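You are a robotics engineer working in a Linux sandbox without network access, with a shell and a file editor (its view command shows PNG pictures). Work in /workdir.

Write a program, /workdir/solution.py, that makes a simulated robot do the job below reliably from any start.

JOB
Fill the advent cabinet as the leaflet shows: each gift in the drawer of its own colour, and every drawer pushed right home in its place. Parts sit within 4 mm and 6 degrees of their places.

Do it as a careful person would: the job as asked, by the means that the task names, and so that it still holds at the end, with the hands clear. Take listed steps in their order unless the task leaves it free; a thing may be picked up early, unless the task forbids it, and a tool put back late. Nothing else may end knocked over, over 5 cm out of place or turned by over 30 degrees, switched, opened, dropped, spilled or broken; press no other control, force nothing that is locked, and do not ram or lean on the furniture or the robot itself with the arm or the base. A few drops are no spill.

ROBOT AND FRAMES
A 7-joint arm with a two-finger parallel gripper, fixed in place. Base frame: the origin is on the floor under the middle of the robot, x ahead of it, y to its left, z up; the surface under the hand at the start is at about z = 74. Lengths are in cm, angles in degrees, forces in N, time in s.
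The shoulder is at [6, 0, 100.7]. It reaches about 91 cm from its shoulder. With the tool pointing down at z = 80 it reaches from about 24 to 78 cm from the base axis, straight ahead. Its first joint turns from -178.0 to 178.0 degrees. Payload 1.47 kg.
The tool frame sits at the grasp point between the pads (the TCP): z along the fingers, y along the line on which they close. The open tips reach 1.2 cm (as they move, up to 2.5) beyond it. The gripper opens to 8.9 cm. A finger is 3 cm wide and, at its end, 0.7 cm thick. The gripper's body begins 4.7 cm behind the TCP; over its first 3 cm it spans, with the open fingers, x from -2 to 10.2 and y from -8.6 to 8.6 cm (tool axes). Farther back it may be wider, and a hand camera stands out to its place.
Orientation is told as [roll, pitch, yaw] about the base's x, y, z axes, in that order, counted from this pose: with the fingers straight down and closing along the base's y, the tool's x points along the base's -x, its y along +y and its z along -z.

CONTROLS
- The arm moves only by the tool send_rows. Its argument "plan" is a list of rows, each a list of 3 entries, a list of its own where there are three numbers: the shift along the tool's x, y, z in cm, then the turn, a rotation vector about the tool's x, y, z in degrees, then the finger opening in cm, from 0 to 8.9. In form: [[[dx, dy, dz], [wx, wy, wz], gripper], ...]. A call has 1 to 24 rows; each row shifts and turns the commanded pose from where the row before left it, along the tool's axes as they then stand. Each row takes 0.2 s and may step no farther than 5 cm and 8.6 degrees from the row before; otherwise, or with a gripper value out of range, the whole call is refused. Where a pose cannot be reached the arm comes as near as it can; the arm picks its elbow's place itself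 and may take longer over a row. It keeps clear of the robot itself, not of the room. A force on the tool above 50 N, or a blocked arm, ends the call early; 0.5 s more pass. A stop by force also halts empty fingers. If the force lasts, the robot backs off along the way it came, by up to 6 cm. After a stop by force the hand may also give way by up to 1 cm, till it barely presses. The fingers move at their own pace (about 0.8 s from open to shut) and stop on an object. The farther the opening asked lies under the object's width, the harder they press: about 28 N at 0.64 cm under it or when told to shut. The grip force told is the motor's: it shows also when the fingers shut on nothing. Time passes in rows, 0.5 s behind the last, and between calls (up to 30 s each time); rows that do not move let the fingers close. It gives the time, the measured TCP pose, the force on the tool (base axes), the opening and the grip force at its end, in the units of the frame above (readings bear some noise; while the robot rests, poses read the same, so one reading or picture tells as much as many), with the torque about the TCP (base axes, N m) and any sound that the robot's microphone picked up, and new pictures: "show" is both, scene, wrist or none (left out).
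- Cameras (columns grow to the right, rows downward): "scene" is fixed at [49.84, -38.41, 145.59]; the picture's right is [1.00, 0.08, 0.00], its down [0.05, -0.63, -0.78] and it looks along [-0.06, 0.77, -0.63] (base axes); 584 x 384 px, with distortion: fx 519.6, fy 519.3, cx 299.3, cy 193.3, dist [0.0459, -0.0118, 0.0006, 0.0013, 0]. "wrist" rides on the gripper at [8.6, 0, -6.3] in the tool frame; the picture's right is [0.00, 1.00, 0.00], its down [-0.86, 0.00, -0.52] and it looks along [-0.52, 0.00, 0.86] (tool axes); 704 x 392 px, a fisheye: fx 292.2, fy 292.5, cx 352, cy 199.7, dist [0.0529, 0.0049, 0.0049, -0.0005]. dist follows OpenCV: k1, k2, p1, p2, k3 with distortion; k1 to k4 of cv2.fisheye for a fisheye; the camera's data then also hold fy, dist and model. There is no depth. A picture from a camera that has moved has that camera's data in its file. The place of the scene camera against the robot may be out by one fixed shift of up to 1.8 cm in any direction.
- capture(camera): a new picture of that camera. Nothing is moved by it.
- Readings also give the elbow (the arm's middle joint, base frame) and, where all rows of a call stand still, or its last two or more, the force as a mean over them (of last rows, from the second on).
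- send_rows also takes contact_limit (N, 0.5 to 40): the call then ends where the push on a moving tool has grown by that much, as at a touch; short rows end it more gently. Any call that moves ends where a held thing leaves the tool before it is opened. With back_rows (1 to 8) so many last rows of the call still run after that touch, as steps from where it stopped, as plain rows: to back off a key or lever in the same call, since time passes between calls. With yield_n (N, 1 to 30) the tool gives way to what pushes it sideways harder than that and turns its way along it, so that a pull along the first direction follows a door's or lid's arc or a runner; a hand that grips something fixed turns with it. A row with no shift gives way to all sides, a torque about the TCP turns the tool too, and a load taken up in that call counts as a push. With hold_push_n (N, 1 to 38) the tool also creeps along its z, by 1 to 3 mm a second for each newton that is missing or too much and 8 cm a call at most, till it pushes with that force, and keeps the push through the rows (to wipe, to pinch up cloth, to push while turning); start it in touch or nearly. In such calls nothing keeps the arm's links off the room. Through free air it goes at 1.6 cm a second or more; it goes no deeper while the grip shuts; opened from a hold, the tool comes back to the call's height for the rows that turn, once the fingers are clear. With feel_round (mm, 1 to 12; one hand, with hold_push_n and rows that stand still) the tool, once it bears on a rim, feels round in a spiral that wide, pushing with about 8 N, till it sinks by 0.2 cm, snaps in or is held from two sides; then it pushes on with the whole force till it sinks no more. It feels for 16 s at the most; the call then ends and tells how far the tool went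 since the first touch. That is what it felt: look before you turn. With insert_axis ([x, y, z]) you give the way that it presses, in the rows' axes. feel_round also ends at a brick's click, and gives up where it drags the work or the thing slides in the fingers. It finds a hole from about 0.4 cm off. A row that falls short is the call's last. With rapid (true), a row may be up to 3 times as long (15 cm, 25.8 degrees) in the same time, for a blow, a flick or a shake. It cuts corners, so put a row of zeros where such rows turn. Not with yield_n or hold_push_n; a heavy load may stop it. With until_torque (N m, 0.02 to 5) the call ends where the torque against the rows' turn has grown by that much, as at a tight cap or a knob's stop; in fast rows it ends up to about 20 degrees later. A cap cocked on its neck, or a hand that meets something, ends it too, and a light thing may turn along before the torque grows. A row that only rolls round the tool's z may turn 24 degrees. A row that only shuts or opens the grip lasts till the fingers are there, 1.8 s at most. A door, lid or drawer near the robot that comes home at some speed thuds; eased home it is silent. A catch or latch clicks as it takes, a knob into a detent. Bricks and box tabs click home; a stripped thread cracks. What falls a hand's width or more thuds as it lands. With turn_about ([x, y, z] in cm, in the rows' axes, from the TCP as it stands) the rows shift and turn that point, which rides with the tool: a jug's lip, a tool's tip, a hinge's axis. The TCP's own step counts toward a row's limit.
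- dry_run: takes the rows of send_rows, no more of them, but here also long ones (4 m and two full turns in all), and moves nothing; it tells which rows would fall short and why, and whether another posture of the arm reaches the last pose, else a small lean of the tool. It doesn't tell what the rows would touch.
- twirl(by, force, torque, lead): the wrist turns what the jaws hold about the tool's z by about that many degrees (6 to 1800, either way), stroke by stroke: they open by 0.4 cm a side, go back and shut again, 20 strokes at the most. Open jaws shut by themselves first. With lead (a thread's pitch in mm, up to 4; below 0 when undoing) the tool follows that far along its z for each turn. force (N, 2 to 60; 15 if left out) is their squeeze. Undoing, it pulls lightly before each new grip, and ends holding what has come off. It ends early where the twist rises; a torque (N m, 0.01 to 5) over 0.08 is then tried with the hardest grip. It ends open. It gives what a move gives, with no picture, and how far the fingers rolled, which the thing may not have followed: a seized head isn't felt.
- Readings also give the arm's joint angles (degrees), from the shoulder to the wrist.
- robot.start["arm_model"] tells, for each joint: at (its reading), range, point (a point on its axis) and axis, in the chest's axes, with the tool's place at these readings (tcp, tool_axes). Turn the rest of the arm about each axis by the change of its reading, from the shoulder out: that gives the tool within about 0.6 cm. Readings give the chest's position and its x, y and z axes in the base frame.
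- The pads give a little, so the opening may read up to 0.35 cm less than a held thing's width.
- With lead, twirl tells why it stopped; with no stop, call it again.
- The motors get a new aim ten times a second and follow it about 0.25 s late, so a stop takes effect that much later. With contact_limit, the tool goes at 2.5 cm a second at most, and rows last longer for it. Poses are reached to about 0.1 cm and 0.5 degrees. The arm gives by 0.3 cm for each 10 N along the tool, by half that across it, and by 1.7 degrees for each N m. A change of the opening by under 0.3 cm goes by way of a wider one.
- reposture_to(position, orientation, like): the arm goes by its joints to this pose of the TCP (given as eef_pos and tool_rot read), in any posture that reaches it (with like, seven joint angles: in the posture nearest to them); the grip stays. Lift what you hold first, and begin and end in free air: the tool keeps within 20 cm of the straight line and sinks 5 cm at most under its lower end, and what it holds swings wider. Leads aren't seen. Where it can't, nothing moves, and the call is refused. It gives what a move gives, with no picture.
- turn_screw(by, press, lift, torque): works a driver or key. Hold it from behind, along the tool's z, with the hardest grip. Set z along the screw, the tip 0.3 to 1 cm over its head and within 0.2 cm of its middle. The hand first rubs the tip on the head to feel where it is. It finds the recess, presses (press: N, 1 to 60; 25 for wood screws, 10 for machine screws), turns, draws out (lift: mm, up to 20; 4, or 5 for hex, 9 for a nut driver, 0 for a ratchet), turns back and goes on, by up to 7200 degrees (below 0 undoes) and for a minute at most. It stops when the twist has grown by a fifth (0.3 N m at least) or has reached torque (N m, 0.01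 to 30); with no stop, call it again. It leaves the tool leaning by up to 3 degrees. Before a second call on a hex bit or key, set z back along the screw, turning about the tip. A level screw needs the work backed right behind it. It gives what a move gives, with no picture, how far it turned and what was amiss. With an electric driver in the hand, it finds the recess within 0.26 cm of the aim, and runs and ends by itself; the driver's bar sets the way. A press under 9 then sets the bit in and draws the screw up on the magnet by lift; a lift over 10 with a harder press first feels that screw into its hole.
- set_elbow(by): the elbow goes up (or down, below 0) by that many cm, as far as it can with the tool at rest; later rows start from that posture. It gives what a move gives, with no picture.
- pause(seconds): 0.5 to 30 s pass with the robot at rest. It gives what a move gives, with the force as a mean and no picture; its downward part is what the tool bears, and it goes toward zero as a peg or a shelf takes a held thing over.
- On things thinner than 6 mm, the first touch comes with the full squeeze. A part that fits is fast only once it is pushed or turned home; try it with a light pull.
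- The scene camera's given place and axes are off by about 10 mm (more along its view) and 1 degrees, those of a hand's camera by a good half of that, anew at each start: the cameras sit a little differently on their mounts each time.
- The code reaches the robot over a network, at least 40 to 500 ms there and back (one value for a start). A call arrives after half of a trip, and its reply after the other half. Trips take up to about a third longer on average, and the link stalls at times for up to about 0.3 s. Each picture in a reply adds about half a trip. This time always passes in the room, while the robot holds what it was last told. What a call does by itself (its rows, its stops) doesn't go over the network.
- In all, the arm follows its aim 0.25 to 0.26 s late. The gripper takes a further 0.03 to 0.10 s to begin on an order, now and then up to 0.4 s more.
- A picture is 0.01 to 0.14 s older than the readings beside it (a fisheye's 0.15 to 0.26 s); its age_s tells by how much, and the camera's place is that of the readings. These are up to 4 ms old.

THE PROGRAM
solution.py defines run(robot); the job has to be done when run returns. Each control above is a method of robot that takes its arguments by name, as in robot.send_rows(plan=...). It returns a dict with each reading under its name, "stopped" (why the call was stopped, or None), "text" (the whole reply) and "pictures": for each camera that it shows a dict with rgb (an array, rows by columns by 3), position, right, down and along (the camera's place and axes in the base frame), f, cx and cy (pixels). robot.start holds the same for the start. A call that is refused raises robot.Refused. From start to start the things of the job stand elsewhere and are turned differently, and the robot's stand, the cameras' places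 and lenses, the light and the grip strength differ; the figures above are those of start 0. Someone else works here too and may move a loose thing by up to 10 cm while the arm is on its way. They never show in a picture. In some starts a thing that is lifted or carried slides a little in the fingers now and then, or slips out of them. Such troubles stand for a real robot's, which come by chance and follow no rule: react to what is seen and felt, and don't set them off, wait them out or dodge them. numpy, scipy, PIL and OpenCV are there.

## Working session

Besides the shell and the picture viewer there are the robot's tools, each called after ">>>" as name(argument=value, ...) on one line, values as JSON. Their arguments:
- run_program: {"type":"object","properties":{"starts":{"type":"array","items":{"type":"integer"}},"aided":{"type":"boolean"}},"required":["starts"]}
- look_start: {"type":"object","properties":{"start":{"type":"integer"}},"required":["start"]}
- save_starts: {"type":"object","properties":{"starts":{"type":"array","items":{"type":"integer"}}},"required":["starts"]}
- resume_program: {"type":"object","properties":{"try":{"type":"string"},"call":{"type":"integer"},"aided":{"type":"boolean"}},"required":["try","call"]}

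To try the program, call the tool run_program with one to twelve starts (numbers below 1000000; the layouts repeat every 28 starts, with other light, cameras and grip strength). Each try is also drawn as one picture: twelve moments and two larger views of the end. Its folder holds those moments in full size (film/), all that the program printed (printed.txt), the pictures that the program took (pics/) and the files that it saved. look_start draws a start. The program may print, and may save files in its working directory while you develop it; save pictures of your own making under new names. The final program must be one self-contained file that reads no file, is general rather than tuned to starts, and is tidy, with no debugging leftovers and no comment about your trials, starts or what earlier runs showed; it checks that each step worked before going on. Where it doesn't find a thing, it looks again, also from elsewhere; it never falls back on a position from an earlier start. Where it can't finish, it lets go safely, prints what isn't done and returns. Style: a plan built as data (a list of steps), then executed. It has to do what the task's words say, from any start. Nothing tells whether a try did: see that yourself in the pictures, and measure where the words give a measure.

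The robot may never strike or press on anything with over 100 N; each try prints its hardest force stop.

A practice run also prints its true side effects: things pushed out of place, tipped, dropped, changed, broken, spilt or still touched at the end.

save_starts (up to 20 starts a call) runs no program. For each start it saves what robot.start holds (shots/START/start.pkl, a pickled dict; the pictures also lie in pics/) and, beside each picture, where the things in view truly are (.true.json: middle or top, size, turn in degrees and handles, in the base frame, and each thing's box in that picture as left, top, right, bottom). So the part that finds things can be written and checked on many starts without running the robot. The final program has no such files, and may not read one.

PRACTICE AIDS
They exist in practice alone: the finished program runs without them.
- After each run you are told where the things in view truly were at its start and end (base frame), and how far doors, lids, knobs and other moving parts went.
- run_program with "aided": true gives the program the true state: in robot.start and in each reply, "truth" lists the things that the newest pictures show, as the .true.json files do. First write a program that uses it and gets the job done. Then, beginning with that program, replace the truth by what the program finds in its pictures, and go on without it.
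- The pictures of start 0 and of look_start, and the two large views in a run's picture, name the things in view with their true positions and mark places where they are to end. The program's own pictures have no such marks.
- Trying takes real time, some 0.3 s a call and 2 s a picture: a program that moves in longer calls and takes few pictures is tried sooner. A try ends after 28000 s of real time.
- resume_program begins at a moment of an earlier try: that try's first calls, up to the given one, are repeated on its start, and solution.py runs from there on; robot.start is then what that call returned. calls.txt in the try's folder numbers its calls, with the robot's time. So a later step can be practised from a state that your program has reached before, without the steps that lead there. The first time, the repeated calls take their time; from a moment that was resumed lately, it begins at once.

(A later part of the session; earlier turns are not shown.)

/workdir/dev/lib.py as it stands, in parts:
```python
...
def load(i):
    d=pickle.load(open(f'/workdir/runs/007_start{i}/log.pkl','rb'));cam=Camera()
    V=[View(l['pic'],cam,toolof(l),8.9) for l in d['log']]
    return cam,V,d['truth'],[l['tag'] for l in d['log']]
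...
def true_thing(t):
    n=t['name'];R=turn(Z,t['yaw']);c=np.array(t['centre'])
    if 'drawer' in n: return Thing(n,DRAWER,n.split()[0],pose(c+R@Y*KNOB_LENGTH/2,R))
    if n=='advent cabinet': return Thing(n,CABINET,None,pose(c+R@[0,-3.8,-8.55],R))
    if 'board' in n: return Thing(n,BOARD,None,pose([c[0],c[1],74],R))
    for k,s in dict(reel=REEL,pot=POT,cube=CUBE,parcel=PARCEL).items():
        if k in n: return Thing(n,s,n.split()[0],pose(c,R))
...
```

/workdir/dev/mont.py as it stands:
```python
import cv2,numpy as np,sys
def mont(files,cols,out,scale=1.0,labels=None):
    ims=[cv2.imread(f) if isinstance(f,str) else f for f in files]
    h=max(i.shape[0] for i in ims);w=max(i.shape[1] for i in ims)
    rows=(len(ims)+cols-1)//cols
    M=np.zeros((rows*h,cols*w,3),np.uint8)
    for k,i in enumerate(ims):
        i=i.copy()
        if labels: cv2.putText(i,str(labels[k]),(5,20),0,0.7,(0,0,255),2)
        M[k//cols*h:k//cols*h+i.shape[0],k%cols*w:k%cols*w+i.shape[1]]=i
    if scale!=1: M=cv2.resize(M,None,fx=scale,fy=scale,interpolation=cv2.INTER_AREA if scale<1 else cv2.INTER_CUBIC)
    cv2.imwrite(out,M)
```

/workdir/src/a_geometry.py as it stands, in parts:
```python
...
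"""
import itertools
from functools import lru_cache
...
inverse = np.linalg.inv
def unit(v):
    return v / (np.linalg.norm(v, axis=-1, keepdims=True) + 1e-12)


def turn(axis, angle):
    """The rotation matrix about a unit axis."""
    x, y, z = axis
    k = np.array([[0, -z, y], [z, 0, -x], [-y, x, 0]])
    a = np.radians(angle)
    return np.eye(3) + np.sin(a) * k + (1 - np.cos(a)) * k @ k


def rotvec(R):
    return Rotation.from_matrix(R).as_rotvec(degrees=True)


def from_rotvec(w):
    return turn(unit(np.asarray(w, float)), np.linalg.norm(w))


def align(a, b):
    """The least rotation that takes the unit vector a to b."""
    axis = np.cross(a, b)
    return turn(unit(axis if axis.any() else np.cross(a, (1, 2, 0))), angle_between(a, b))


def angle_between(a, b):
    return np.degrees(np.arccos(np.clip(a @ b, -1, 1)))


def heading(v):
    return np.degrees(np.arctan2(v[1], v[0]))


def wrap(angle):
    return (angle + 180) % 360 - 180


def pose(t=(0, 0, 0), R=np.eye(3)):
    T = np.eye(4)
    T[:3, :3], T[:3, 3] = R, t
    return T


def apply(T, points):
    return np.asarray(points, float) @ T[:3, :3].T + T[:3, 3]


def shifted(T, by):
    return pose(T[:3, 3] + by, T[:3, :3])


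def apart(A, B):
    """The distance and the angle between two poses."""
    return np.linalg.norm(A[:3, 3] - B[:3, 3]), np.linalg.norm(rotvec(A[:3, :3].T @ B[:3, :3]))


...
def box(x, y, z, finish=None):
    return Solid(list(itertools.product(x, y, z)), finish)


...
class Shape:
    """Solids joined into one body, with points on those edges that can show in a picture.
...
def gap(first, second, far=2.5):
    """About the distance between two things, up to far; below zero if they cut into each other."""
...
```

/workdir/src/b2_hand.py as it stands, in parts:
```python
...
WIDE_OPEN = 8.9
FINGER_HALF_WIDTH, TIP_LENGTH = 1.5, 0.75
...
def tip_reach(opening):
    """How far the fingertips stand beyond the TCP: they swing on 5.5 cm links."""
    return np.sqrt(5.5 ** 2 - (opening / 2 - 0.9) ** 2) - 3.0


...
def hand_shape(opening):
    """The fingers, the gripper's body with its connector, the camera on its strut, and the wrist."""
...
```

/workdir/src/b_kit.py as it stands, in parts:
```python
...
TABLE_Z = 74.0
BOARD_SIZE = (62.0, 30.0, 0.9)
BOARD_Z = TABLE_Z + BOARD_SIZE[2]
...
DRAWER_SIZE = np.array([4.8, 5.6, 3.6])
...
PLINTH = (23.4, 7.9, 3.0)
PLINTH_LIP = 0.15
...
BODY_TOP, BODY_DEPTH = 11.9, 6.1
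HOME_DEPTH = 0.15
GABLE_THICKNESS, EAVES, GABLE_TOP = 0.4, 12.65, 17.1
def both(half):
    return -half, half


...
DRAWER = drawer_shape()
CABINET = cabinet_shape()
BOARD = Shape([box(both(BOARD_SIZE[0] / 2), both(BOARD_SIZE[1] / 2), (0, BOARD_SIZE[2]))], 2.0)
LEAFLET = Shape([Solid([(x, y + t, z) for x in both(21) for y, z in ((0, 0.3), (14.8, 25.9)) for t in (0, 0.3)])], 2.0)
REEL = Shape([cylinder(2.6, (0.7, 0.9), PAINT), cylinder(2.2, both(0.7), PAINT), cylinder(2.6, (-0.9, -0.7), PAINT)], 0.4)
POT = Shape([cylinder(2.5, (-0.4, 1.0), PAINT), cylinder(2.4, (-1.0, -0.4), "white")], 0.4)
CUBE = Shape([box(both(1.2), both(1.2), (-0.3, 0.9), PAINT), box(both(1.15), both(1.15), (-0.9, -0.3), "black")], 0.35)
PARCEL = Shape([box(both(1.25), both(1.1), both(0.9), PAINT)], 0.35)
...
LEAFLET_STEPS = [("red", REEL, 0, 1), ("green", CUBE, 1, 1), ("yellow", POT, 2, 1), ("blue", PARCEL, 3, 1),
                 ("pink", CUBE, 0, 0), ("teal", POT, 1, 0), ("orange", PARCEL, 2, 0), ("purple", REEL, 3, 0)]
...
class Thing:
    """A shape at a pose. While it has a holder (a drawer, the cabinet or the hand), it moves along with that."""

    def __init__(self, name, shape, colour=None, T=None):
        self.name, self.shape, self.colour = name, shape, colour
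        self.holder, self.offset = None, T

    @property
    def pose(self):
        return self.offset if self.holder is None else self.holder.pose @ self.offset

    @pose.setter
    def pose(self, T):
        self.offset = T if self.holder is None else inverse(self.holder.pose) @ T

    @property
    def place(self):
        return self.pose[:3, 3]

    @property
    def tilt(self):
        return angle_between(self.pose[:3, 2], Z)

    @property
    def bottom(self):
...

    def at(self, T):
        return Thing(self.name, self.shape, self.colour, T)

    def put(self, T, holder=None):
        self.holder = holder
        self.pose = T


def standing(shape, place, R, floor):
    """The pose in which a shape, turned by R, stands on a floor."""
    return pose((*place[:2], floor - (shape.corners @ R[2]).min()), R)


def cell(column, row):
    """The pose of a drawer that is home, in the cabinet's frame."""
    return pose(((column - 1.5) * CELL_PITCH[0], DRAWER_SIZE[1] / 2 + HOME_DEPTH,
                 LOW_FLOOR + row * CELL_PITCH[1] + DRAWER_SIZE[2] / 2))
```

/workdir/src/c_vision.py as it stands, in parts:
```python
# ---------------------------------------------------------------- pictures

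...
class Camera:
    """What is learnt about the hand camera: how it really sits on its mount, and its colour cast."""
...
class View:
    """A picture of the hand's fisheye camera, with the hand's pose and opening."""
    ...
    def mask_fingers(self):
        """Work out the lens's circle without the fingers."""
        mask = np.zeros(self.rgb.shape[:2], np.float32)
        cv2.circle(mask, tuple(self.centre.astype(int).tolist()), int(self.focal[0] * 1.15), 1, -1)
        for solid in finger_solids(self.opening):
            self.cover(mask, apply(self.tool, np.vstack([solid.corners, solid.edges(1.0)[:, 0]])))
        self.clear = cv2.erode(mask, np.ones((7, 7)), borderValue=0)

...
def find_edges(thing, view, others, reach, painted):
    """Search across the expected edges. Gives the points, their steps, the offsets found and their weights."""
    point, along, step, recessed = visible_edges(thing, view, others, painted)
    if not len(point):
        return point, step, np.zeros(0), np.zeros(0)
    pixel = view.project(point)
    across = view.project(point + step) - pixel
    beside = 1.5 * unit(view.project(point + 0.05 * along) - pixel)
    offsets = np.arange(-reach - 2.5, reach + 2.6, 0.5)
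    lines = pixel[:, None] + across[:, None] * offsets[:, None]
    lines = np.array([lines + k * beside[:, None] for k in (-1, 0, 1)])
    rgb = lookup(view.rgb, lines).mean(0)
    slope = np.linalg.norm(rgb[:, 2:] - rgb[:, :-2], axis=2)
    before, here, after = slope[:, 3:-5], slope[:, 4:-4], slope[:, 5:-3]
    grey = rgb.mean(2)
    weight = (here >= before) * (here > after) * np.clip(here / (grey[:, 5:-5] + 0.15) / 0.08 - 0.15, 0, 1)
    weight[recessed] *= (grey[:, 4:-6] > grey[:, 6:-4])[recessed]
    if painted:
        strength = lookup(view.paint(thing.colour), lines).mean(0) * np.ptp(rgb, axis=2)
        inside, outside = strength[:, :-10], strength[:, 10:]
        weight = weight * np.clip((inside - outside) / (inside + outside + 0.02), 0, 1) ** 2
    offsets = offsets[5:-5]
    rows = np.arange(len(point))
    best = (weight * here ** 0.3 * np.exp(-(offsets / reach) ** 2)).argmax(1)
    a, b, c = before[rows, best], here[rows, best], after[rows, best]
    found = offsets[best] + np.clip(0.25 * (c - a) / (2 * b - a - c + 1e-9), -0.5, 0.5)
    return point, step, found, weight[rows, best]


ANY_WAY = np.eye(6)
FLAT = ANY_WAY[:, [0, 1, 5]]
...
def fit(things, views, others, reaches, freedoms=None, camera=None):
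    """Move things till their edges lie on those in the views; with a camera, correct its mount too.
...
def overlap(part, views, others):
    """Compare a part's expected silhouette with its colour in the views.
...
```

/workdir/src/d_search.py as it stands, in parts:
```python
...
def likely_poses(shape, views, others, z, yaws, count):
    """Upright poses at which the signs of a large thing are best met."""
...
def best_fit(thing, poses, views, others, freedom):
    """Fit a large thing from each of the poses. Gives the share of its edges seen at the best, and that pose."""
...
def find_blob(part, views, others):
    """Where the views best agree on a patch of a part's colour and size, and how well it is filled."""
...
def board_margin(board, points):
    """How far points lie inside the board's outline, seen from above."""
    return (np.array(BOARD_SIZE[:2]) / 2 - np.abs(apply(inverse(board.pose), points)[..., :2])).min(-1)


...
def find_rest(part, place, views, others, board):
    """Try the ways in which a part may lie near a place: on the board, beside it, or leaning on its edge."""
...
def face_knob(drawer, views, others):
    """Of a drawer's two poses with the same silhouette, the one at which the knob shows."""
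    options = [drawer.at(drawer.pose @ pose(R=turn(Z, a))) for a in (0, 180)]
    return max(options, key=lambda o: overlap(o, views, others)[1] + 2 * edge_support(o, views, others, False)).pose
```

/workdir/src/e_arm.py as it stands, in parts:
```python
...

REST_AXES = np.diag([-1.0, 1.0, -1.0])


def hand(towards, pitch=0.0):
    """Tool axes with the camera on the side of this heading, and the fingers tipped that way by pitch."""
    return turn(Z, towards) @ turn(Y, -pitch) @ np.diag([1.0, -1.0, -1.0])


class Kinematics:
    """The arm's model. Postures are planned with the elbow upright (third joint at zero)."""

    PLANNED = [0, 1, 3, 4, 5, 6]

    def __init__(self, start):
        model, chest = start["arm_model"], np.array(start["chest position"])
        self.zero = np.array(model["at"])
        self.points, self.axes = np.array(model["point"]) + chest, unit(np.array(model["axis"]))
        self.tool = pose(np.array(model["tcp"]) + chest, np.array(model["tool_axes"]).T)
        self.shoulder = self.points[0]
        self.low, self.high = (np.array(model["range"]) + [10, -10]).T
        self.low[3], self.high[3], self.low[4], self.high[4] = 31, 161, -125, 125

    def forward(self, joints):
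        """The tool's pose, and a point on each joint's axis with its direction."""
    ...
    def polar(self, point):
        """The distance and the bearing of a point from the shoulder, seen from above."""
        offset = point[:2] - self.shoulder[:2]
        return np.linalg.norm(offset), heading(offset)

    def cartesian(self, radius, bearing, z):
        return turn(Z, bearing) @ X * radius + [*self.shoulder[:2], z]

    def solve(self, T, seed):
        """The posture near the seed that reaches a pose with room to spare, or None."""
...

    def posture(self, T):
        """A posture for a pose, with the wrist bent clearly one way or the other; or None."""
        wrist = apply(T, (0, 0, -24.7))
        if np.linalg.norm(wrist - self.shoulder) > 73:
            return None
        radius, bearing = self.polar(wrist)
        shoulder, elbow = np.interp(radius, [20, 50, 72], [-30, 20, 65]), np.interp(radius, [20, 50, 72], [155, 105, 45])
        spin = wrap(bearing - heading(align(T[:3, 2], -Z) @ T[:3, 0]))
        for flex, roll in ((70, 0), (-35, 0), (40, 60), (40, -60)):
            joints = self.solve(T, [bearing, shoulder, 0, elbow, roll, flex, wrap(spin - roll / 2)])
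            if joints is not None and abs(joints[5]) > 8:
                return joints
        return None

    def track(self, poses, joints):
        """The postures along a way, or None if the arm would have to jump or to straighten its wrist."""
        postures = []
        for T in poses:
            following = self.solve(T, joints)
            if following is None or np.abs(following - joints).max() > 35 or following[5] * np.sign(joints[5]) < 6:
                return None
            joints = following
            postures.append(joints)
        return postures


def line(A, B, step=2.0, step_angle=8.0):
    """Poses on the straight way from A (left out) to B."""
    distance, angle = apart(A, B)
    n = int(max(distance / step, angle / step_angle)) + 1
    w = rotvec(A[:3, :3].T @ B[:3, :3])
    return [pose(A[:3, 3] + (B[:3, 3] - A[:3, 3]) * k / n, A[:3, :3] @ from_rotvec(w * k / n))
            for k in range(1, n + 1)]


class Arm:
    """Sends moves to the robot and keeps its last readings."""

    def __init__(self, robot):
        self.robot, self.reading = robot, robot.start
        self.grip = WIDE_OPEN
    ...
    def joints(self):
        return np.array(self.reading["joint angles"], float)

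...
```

```bash
cd /workdir && python - <<'E'
s=open('src/e_arm.py').read()
a=s.index('    def posture(self')
s=s[:a]+'''    def posture(self, T):
        """A posture for a pose, or None."""
        wrist = apply(T, (0, 0, -WRIST_LENGTH))
        if np.linalg.norm(wrist - self.shoulder) > 72:
            return None
        radius, bearing = self.polar(wrist)
        shoulder, elbow = np.interp(radius, [20, 50, 72], [-30, 20, 65]), np.interp(radius, [20, 50, 72], [155, 105, 45])
        bend = turn(Y, shoulder + elbow).T @ turn(Z, bearing).T @ T[:3, 2]
        roll, spin = np.clip(heading(bend), -100, 100), self.parameters(T)[5]
        return self.solve(T, [bearing, shoulder, 0, elbow, roll, max(20, angle_between(bend, Z)), -spin - roll / 2])

    def track(self, poses):
        """The postures along a way, or None if the arm can't follow it."""
        postures = [self.posture(poses[0])]
        for T in poses[1:]:
            if postures[-1] is None:
                break
            postures.append(self.solve(T, postures[-1]))
        return None if postures[-1] is None else postures

    def parameters(self, T):
        """A tool pose as the arm sees it: radius, bearing, height, two angles of lean, and the hand's spin."""
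        radius, bearing = self.polar(T[:3, 3])
        R = turn(Z, bearing).T @ T[:3, :3]
        lean = align(-Z, R[:, 2])
        return np.array([radius, bearing, T[2, 3], *rotvec(lean)[:2], heading(lean.T @ R[:, 0])])

    def from_parameters(self, radius, bearing, z, roll, pitch, spin):
        return pose(self.cartesian(radius, bearing, z), turn(Z, bearing) @ from_rotvec((roll, pitch, 0)) @ hand(spin))

    def arc(self, A, B):
        """Poses on the way from A (left out) to B that goes round the robot and never winds the wrist up."""
        a, b = self.parameters(A), self.parameters(B)
        length = np.linalg.norm([b[0] - a[0], np.radians(b[1] - a[1]) * max(a[0], b[0]), b[2] - a[2]])
        angle = abs(b[1] + b[5] - a[1] - a[5]) + np.linalg.norm((b - a)[3:5])
        n = int(max(length / STRIDE, angle / 7.5)) + 1
        return [self.from_parameters(*(a + (b - a) * k / n)) for k in range(1, n + 1)]


def line(A, B, step=STRIDE):
    """Poses on the straight way from A (left out) to B."""
    distance, angle = apart(A, B)
    n = int(max(distance / step, angle / 8.4)) + 1
    w = rotvec(A[:3, :3].T @ B[:3, :3])
    return [pose(A[:3, 3] + (B[:3, 3] - A[:3, 3]) * k / n, A[:3, :3] @ from_rotvec(w * k / n))
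            for k in range(1, n + 1)]


class Arm:
    """Sends moves to the robot and keeps its last readings."""

    def __init__(self, robot):
        self.robot, self.grip = robot, WIDE_OPEN
        self.note(robot.start)

    def note(self, reading):
        turned = Rotation.from_euler("xyz", reading["tool_rot"], degrees=True).as_matrix()
        self.reading, self.opening = reading, reading["opening"]
        self.pose = pose(reading["eef_pos"], turned @ REST_AXES)

    def send(self, rows, **options):
        """Gives True if all rows ran."""
        for first in range(0, len(rows), 24):
            self.note(self.robot.send_rows(plan=rows[first:first + 24], **options))
            if self.reading["stopped"] or any(key.startswith("out of reach") for key in self.reading):
                return False
        return True

    def rest(self, rows=1, **options):
        return self.send([[[0, 0, 0], [0, 0, 0], self.grip]] * rows, **options)

    def set_grip(self, opening):
        self.grip = float(np.clip(opening, 0, WIDE_OPEN))
        self.rest(2)

    def follow(self, poses, pace=4.0, **options):
        """Go through the poses, at most pace cm in a row."""
        rows, now = [], self.pose
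        for target in poses:
            for T in line(now, target, pace):
                step = inverse(now) @ T
                rows.append([step[:3, 3].tolist(), rotvec(step[:3, :3]).tolist(), self.grip])
                now = T
        return self.send(rows, **options)

    def settle(self, T, within=0.05):
        """Take out what is left of the error at a pose."""
        for _ in range(4):
            distance, angle = apart(self.pose, T)
            if distance < within and angle < 10 * within:
                break
            self.follow([T], 0.5)

    def reposture(self, T, joints):
        """Go to a pose by the joints."""
        angles = Rotation.from_matrix(T[:3, :3] @ REST_AXES).as_euler("xyz", degrees=True)
        self.note(self.robot.reposture_to(position=T[:3, 3].tolist(), orientation=angles.tolist(), like=joints.tolist()))


'''
s=s.replace("REST_AXES = np.diag([-1.0, 1.0, -1.0])\n","REST_AXES = np.diag([-1.0, 1.0, -1.0])\nWRIST_LENGTH = 24.7\nSTRIDE = 3.0\n")
s=s.replace("self.low[3], self.high[3], self.low[4], self.high[4] = 31, 161, -125, 125","self.low[3:6], self.high[3:5] = (31, -110, 10), (161, 110)")
s=s.replace("Postures are planned with the elbow upright (third joint at zero).","Postures are planned with the elbow upright and the wrist clearly bent down.")
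open('src/e_arm.py','w').write(s)
s=open('src/c_vision.py').read()
s=s.replace('''    if painted:
        strength''','''    if painted and not thing.is_packed:
        strength''')
open('src/c_vision.py','w').write(s)
s=open('src/b_kit.py').read()
s=s.replace('''    def at(self, T):
        return Thing(self.name, self.shape, self.colour, T)
''','''    @property
    def is_packed(self):
        return getattr(self.holder, "shape", None) is DRAWER

    def at(self, T, holder=None):
        """A copy at another pose."""
        copy = Thing(self.name, self.shape, self.colour)
        copy.put(T, holder)
        return copy
''').replace('''        return self.offset if self.holder is None else self.holder.pose @ self.offset
''','''        if self.holder is None:
            return self.offset
        return None if self.holder.pose is None else self.holder.pose @ self.offset
''').replace("BOARD = Shape(","TABLE = Shape([box(both(200), both(200), (-10, 0))], 400)\nBOARD = Shape(")
open('src/b_kit.py','w').write(s)
E
cat > src/f_world.py <<'E'
# ---------------------------------------------------------------- what is where

class World:
    """The things on the table, as far as the pictures have shown them. A thing without a pose is missing."""

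    def __init__(self, arm):
        self.arm, self.camera = arm, Camera()
        self.table = Thing("table", TABLE, T=pose(Z * TABLE_Z))
        self.board, self.leaflet = Thing("board", BOARD), Thing("leaflet", LEAFLET)
        self.cabinet = Thing("cabinet", CABINET)
        self.drawers = {c: Thing(f"{c} drawer", DRAWER, c) for c, _, _, _ in LEAFLET_STEPS}
        self.gifts = {c: Thing(f"{c} gift", shape, c) for c, shape, _, _ in LEAFLET_STEPS}
        self.parts = [*self.drawers.values(), *self.gifts.values()]
        self.things = [self.board, self.cabinet, self.leaflet, *self.parts]

    def known(self):
        """The things found, but for the board that lies under them."""
        return [t for t in self.things[1:] if t.pose is not None]

    def missing(self):
        return [t for t in self.things if t.offset is None]

    def loose(self):
        return [t for t in self.parts if t.holder is None and t.pose is not None]

    def picture(self):
        self.arm.rest(show="wrist")
        return View(self.arm.reading["pictures"]["wrist"], self.camera, self.arm.pose, self.arm.opening)

    def calibrate(self, things, views, reaches):
        """Learn the camera's place from things that are known to stand flat."""
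        fit(things, views, self.known(), reaches, [FLAT] * len(things), self.camera)
        for view in views:
            view.mask_fingers()

    def find(self, thing, views):
        """Search the views for a thing; it gets a pose only if they show it well."""
        others = [t for t in self.known() if t is not thing]
        if thing is self.board:
            poses = likely_poses(BOARD, views, [], TABLE_Z, range(0, 180, 3), 1)
            score, T = best_fit(thing, poses, views, [], FLAT)
            found = score > 0.25
        elif thing is self.leaflet:
            facing = heading(self.board.place) - 90 + np.arange(-60, 61, 3)
            poses = likely_poses(LEAFLET, views, [t for t in others if t is self.cabinet], TABLE_Z, facing, 3)
            score, T = best_fit(thing, poses, views, others, FLAT)
            found = score > 0.4
        elif thing is self.cabinet:
            poses = likely_poses(CABINET, views, [], BOARD_Z, range(0, 360, 3), 2)
            poses += [T @ pose(Y * (PLINTH[1] - 2 * PLINTH_LIP), turn(Z, 180)) for T in poses]
            score, T = best_fit(thing, poses, views, [t for t in others if t.holder is None], ANY_WAY)
            found = score > 0.68
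        else:
            place, fill = find_blob(thing, views, others)
            return fill > (0.55 if thing.shape is DRAWER else 0.15) and self.identify(thing, place, views)
        thing.pose = T if found else None
        return found

    def identify(self, part, place, views):
        """Work out how a loose part lies near a place."""
        others = [t for t in self.known() if t is not part and t.holder is not part]
        guess = part.at(pose((*place[:2], BOARD_Z + 1)))
        views = sorted(views, key=lambda v: np.linalg.norm(v.eye - guess.place) / (overlap(guess, [v], others)[2] + 1e-3))
        score, T = find_rest(part, place, views[:4], others, self.board)
        if score < 0.45 or overlap(part.at(T), views[:4], others)[2] < 0.6:
            return False
        part.put(face_knob(part.at(T), views[:4], others) if part.shape is DRAWER else T)
        return True

    def review(self, view):
        """Mark those things as missing that the view should show, but doesn't."""
        things = self.known()
        for part in self.loose():
            if np.linalg.norm(part.place - view.eye) < 40:
                cover, _, seen = overlap(part, [view], things)
                if seen > 0.8 and cover < 0.25:
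                    part.put(None)


E
cat > src/g_planner.py <<'E'
# ---------------------------------------------------------------- planning grips and ways

HOVER = 7.0            # the hand looks at a thing from this far over its grip
FRONT_PITCH = 30.0     # the hand's lean while it works at the cabinet's front
SLIDE_IN = 3.3         # how far a drawer is slid into its cell before it is let go
GIFT_BITE = 0.7        # how much of a gift the fingertips cover to put it in
TIPS_IN_DRAWER = 0.6   # fingers that hold a gift fit this far into a drawer

Grip = namedtuple("Grip", "pose width opening")
Move = namedtuple("Move", "grip target")

# Grips on a loose part: the hand's pitch, and how far the fingertips' middle is off the part's along z and x.
BITES = [(0, 0.3, 0), (15, 0.3, 0.4), (-15, 0.3, -0.4), (30, 0.3, 0.8), (0, -0.25, 0), (-30, 0.3, -0.8),
         (45, 0.3, 1.1), (60, -0.35, 0.2), (-30, -0.2, 0.7)]


def grips_at(tips, R, width):
    """A grip with the middle of the fingertips at a place, for a roomy and for a narrow approach."""
    T = pose(tips - R[:, 2] * tip_reach(width), R)
    return [Grip(T, width, round(width + room, 1)) for room in (1.7, 0.9)]


def width_along(shape, axis):
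    return np.ptp(np.vstack([s.corners for s in shape.solids if s.painted]) @ axis)


def loose_grips(part):
    """Grips on a part however it lies, in its own frame."""
    up = part.pose[2, :3]
    axes = [X, Y, Z]
    if part.shape in (REEL, POT):
        first = heading(up) + 90
        axes = [turn(Z, first + a) @ X for a in range(0, 180, 30)] + [Z]
    grips = []
    for y in [sign * axis for axis in axes for sign in (1, -1) if abs(axis @ up) < 0.55]:
        z = unit(y * (y @ up) - up)
        for pitch, deep, aside in BITES:
            R = np.array([np.cross(y, z), y, z]).T @ turn(Y, pitch)
            over_knob = part.shape is DRAWER and y[1] != 0
            tips = Z * 0.4 if over_knob else R @ (aside, 0, deep)
            grips += grips_at(tips, R, width_along(part.shape, y))
    return grips


def top_grips(gift):
    """Grips on the very top of an upright gift, across that side which goes along the drawer."""
    step = {PARCEL: 180, CUBE: 90}.get(gift.shape, 30)
    tips = Z * (gift.shape.high[2] - GIFT_BITE)
    return [g for a in range(0, 360, step) for g in grips_at(tips, hand(a), width_along(gift.shape, hand(a)[:, 1]))]


def front_grips():
    """Grips on the front of a drawer's sides, which leave the rest free to go into a cell."""
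    R = hand(90, FRONT_PITCH)
    w, d, h = DRAWER_SIZE
    corner = R[:, 0] * FINGER_HALF_WIDTH
    return grips_at(np.array([0, d / 2 - SLIDE_IN - 0.25 - corner[1], 0.4 - h / 2 + corner[2]]), R, w)


def gable_grips():
    tips = np.array([0, BODY_DEPTH - GABLE_THICKNESS / 2, GABLE_TOP - 3.6])
    return [Grip(pose(tips - hand(a, p)[:, 2] * tip_reach(0.4), hand(a, p)), GABLE_THICKNESS, 3.0)
            for p in (0, 15, 30) for a in (0, 180)]


def drop_poses():
    """The hand's poses, in a drawer's frame, at which it lets a gift go."""
    return [pose(Z * (DRAWER_SIZE[2] / 2 - TIPS_IN_DRAWER + tip_reach(2.5)), hand(a)) for a in (0, 180)]


def push_pose(short):
    """The hand's pose, in the frame of a drawer that is home, with the fingers so far short of its front."""
    R = hand(90, FRONT_PITCH)
    return pose(np.array([0, -DRAWER_SIZE[1] / 2 - short, 0.2]) - R @ (FINGER_HALF_WIDTH, 0, tip_reach(2.1)), R)


def before_cell(distance):
    """A drawer's pose, in the frame of its home, with its back so far before the cabinet's front."""
    return pose((0, -DRAWER_SIZE[1] - HOME_DEPTH - distance, 0.12))


class Planner:
    """Finds grips, spots and ways that the arm can reach without touching anything."""

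    def __init__(self, kinematics, world):
        self.kinematics, self.world = kinematics, world

    def obstacles(self, but=()):
        return [t for t in self.world.known()
                if t not in but and t.holder not in but and t.holder is not self.world.arm and not t.is_packed]

    def touched(self, bodies, obstacles, margin):
        """The obstacles that one of the bodies comes too near to."""
        return [t for t in obstacles if any(gap(b, t) < margin + (1.2 if t.shape is LEAFLET else 0) for b in bodies)]

    def hand_at(self, T, opening):
        return Thing("hand", hand_shape(round(opening, 1)), T=T)

    def is_clear(self, T, opening, obstacles, margin=0.3):
        body = self.hand_at(T, opening)
        return (min(gap(body, self.world.table), gap(body, self.world.board)) > 0.15
                and not any(self.touched([body], [t], margin) for t in obstacles))

    def can_descend(self, T, grip, obstacles, height=HOVER):
        """Whether the hand can come down to a pose from above, and close or open there."""
        way = [T] + line(T, shifted(T, Z * height), 2.4)
        margin = 0.15 + (grip.opening - grip.width) / 5
        return (self.is_clear(T, grip.width, [], margin) and all(self.is_clear(P, grip.opening, obstacles, margin) for P in way)
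                and self.kinematics.track([way[-1], T]) is not None)

    def strain(self, T):
        """How awkward a pose is for the arm."""
        radius, _, _, roll, pitch, spin = self.kinematics.parameters(T)
        return np.hypot(roll, pitch) / 12 + (spin / 110) ** 4 + (max(0, abs(radius - 53) - 8) / 7) ** 2

    def usable_grips(self, thing, grips, obstacles=None):
        """Those of the grips with which the hand can take a thing, the best first."""
        obstacles = self.obstacles([thing]) if obstacles is None else obstacles
        now = self.kinematics.parameters(self.world.arm.pose)[5]

        def cost(grip):
            T = thing.pose @ grip.pose
            return (self.strain(T) + abs(self.kinematics.parameters(T)[5] - now) / 150
                    + 3 * (grip.opening - grip.width < 1.2) + 2 * (grip.width > 5) + abs(T[2, 1]) * 3)

        return (g for g in sorted(grips, key=cost) if self.can_descend(thing.pose @ g.pose, g, obstacles))

    def has_grip(self, thing, grips, obstacles=None):
        return next(self.usable_grips(thing, grips, obstacles), None) is not None

    def is_flat(self, part):
        """Whether a part stands level, well on the board or well beside it."""
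        margins = board_margin(self.world.board, apply(part.pose, part.shape.solids[-3 if part.shape is DRAWER else -1].corners))
        return part.tilt < 1 and (margins.min() > -0.6 or margins.max() < 0)

    def is_ready(self, part, obstacles):
        """Whether a gift can be picked, or a drawer be filled and picked, right where it stands."""
        if not self.is_flat(part):
            return False
        if part.shape is not DRAWER:
            return self.has_grip(part, top_grips(part), obstacles)
        drops = [Grip(T, 2.5, 3.4) for T in drop_poses()]
        return (self.has_grip(part, front_grips()[:1], obstacles) and self.has_grip(part, drops, obstacles)
                and not self.touched([part], obstacles, 1.0))

    def spots(self, part, up, obstacles):
        """Free poses on the board for a part with one of its axes up, the handiest first."""
        board, shape = self.world.board, part.shape
        half = np.array(BOARD_SIZE[:2]) / 2 - shape.radius - 0.5
        places = apply(board.pose, [(x, y, 0) for x in np.linspace(*both(half[0]), 23) for y in np.linspace(*both(half[1]), 10)])
        room = np.min([t.shape.hull.distance(apply(inverse(t.pose), places + Z * 2)) - 3 * (t.shape.radius > 10)
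                       for t in obstacles], axis=0) - shape.high[1]
        radius = np.array([self.kinematics.polar(p)[0] for p in places])
        cost = (np.linalg.norm(places - part.place, axis=1) / 15 + (np.maximum(0, np.abs(radius - 53) - 4) / 5) ** 2
                + np.maximum(0, 5 - room) * 0.7)
        for i in [i for i in np.argsort(cost) if room[i] > 1.2][:45]:
            facing = self.kinematics.polar(places[i])[1] - 90
            for yaw in (0, 40, -40, 80, -80, 120, -120, 180):
                yield standing(shape, places[i], turn(Z, facing + yaw) @ align(up, Z), BOARD_Z)

    def move_to_spot(self, part, up, accept, keep_clear=(), grips=None):
        """A grip and a free spot, with this axis of the part up, that accept(part there, obstacles) agrees to."""
        obstacles = self.obstacles([part])
        grips = [g for g in grips or loose_grips(part) if -0.52 < g.pose[:3, 0] @ up < 0.88 and g.pose[:3, 2] @ up < -0.45
                 and abs(g.pose[:3, 1] @ up) < 0.1]
        grips = grips if part.holder else list(itertools.islice(self.usable_grips(part, grips), 6))
        for target in self.spots(part, up, obstacles + list(keep_clear)) if grips else ():
            there = part.at(target)
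            if self.touched([there], obstacles + list(keep_clear), 1.2) or not accept(there, obstacles):
                continue
            for grip in grips:
                T = target @ grip.pose
                if abs(self.kinematics.parameters(T)[5]) < 155 and self.can_descend(T, grip, obstacles):
                    return Move(grip, target)
        return None

    def route(self, goal, opening, load=None):
        """The lowest free way to a pose, as legs: up, across and down. None if there is none."""
        start, obstacles = self.world.arm.pose, self.obstacles([load] if load else [])
        lowest = max(start[2, 3], goal[2, 3])
        for height in [lowest] + [z for z in range(83, 112, 3) if z > lowest + 1]:
            A, B = (shifted(T, Z * (height - T[2, 3])) for T in (start, goal))
            legs = [line(start, A), self.kinematics.arc(A, B), line(B, goal)]
            way = [T for leg in legs for T in leg if apart(T, start)[0] + apart(T, start)[1] / 5 > 0.8] or [goal]
            if all(self.is_passable(T, opening, load, obstacles, start, goal) for T in way):
                postures = self.kinematics.track(way)
                if postures and all(self.forearm_is_clear(q) for q in postures[::2]):
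                    return legs
        return None

    def is_passable(self, T, opening, load, obstacles, start, goal):
        """Whether the hand and its load have room at a pose of a way; less will do near its ends."""
        aside = min(np.linalg.norm((T - E)[:2, 3]) + apart(T, E)[1] / 5 for E in (start, goal))
        margin = min(1.2, 0.1 + 0.4 * aside)
        return (self.is_clear(T, opening, obstacles, margin)
                and not (load and self.touched([load.at(T @ load.offset)], obstacles, margin)))

    def forearm_is_clear(self, joints):
        points = np.linspace(*self.kinematics.forward(joints)[1][[3, 5]], 8)
        return all(t.shape.hull.distance(apply(inverse(t.pose), points)).min() > 6.5
                   for t in self.obstacles() if t.shape in (CABINET, LEAFLET))


E
sed -i 's/^import itertools$/import itertools\nfrom collections import Counter, namedtuple/' src/a_geometry.py
cd dev && python - <<'E'
from lib import *
import json
st=pickle.load(open('../shots/0/start.pkl','rb'));k=Kinematics(st)
for i in range(28):
    t=[t for t in json.load(open(f'../shots/{i}/pics/000_scene.true.json'))['things'] if 'cabinet' in t['name']][0];c=true_thing(t)
    if i in (2,4,9,10,12,13,14,15,17,18,19,21,25,26,27):continue
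    ok=[[k.posture(shifted(c.pose@g.pose,Z*h)) is not None for h in (0,2,5,7)] for g in gable_grips()]
    r,b=k.polar(apply(c.pose,[0,5.9,0]));print(i,'r %.0f'%r,'axis-bearing %.0f'%wrap(t['yaw']-b),np.sum(ok,1))
E
```

```text
0 r 61 axis-bearing 70 [4 4 4 4 4 4]
1 r 63 axis-bearing -47 [4 4 4 4 4 0]
3 r 66 axis-bearing 171 [0 4 0 4 0 4]
5 r 70 axis-bearing -20 [2 2 4 0 4 0]
6 r 61 axis-bearing -169 [0 4 0 4 0 4]
7 r 58 axis-bearing -8 [4 0 4 0 4 0]
8 r 70 axis-bearing 36 [2 2 4 0 4 0]
11 r 72 axis-bearing -148 [0 0 0 4 0 4]
16 r 70 axis-bearing 81 [1 1 3 0 4 0]
20 r 68 axis-bearing 23 [4 4 4 0 4 0]
22 r 63 axis-bearing 25 [4 4 4 1 4 0]
23 r 69 axis-bearing -6 [3 0 4 0 4 0]
24 r 70 axis-bearing -27 [2 2 4 0 4 0]
```

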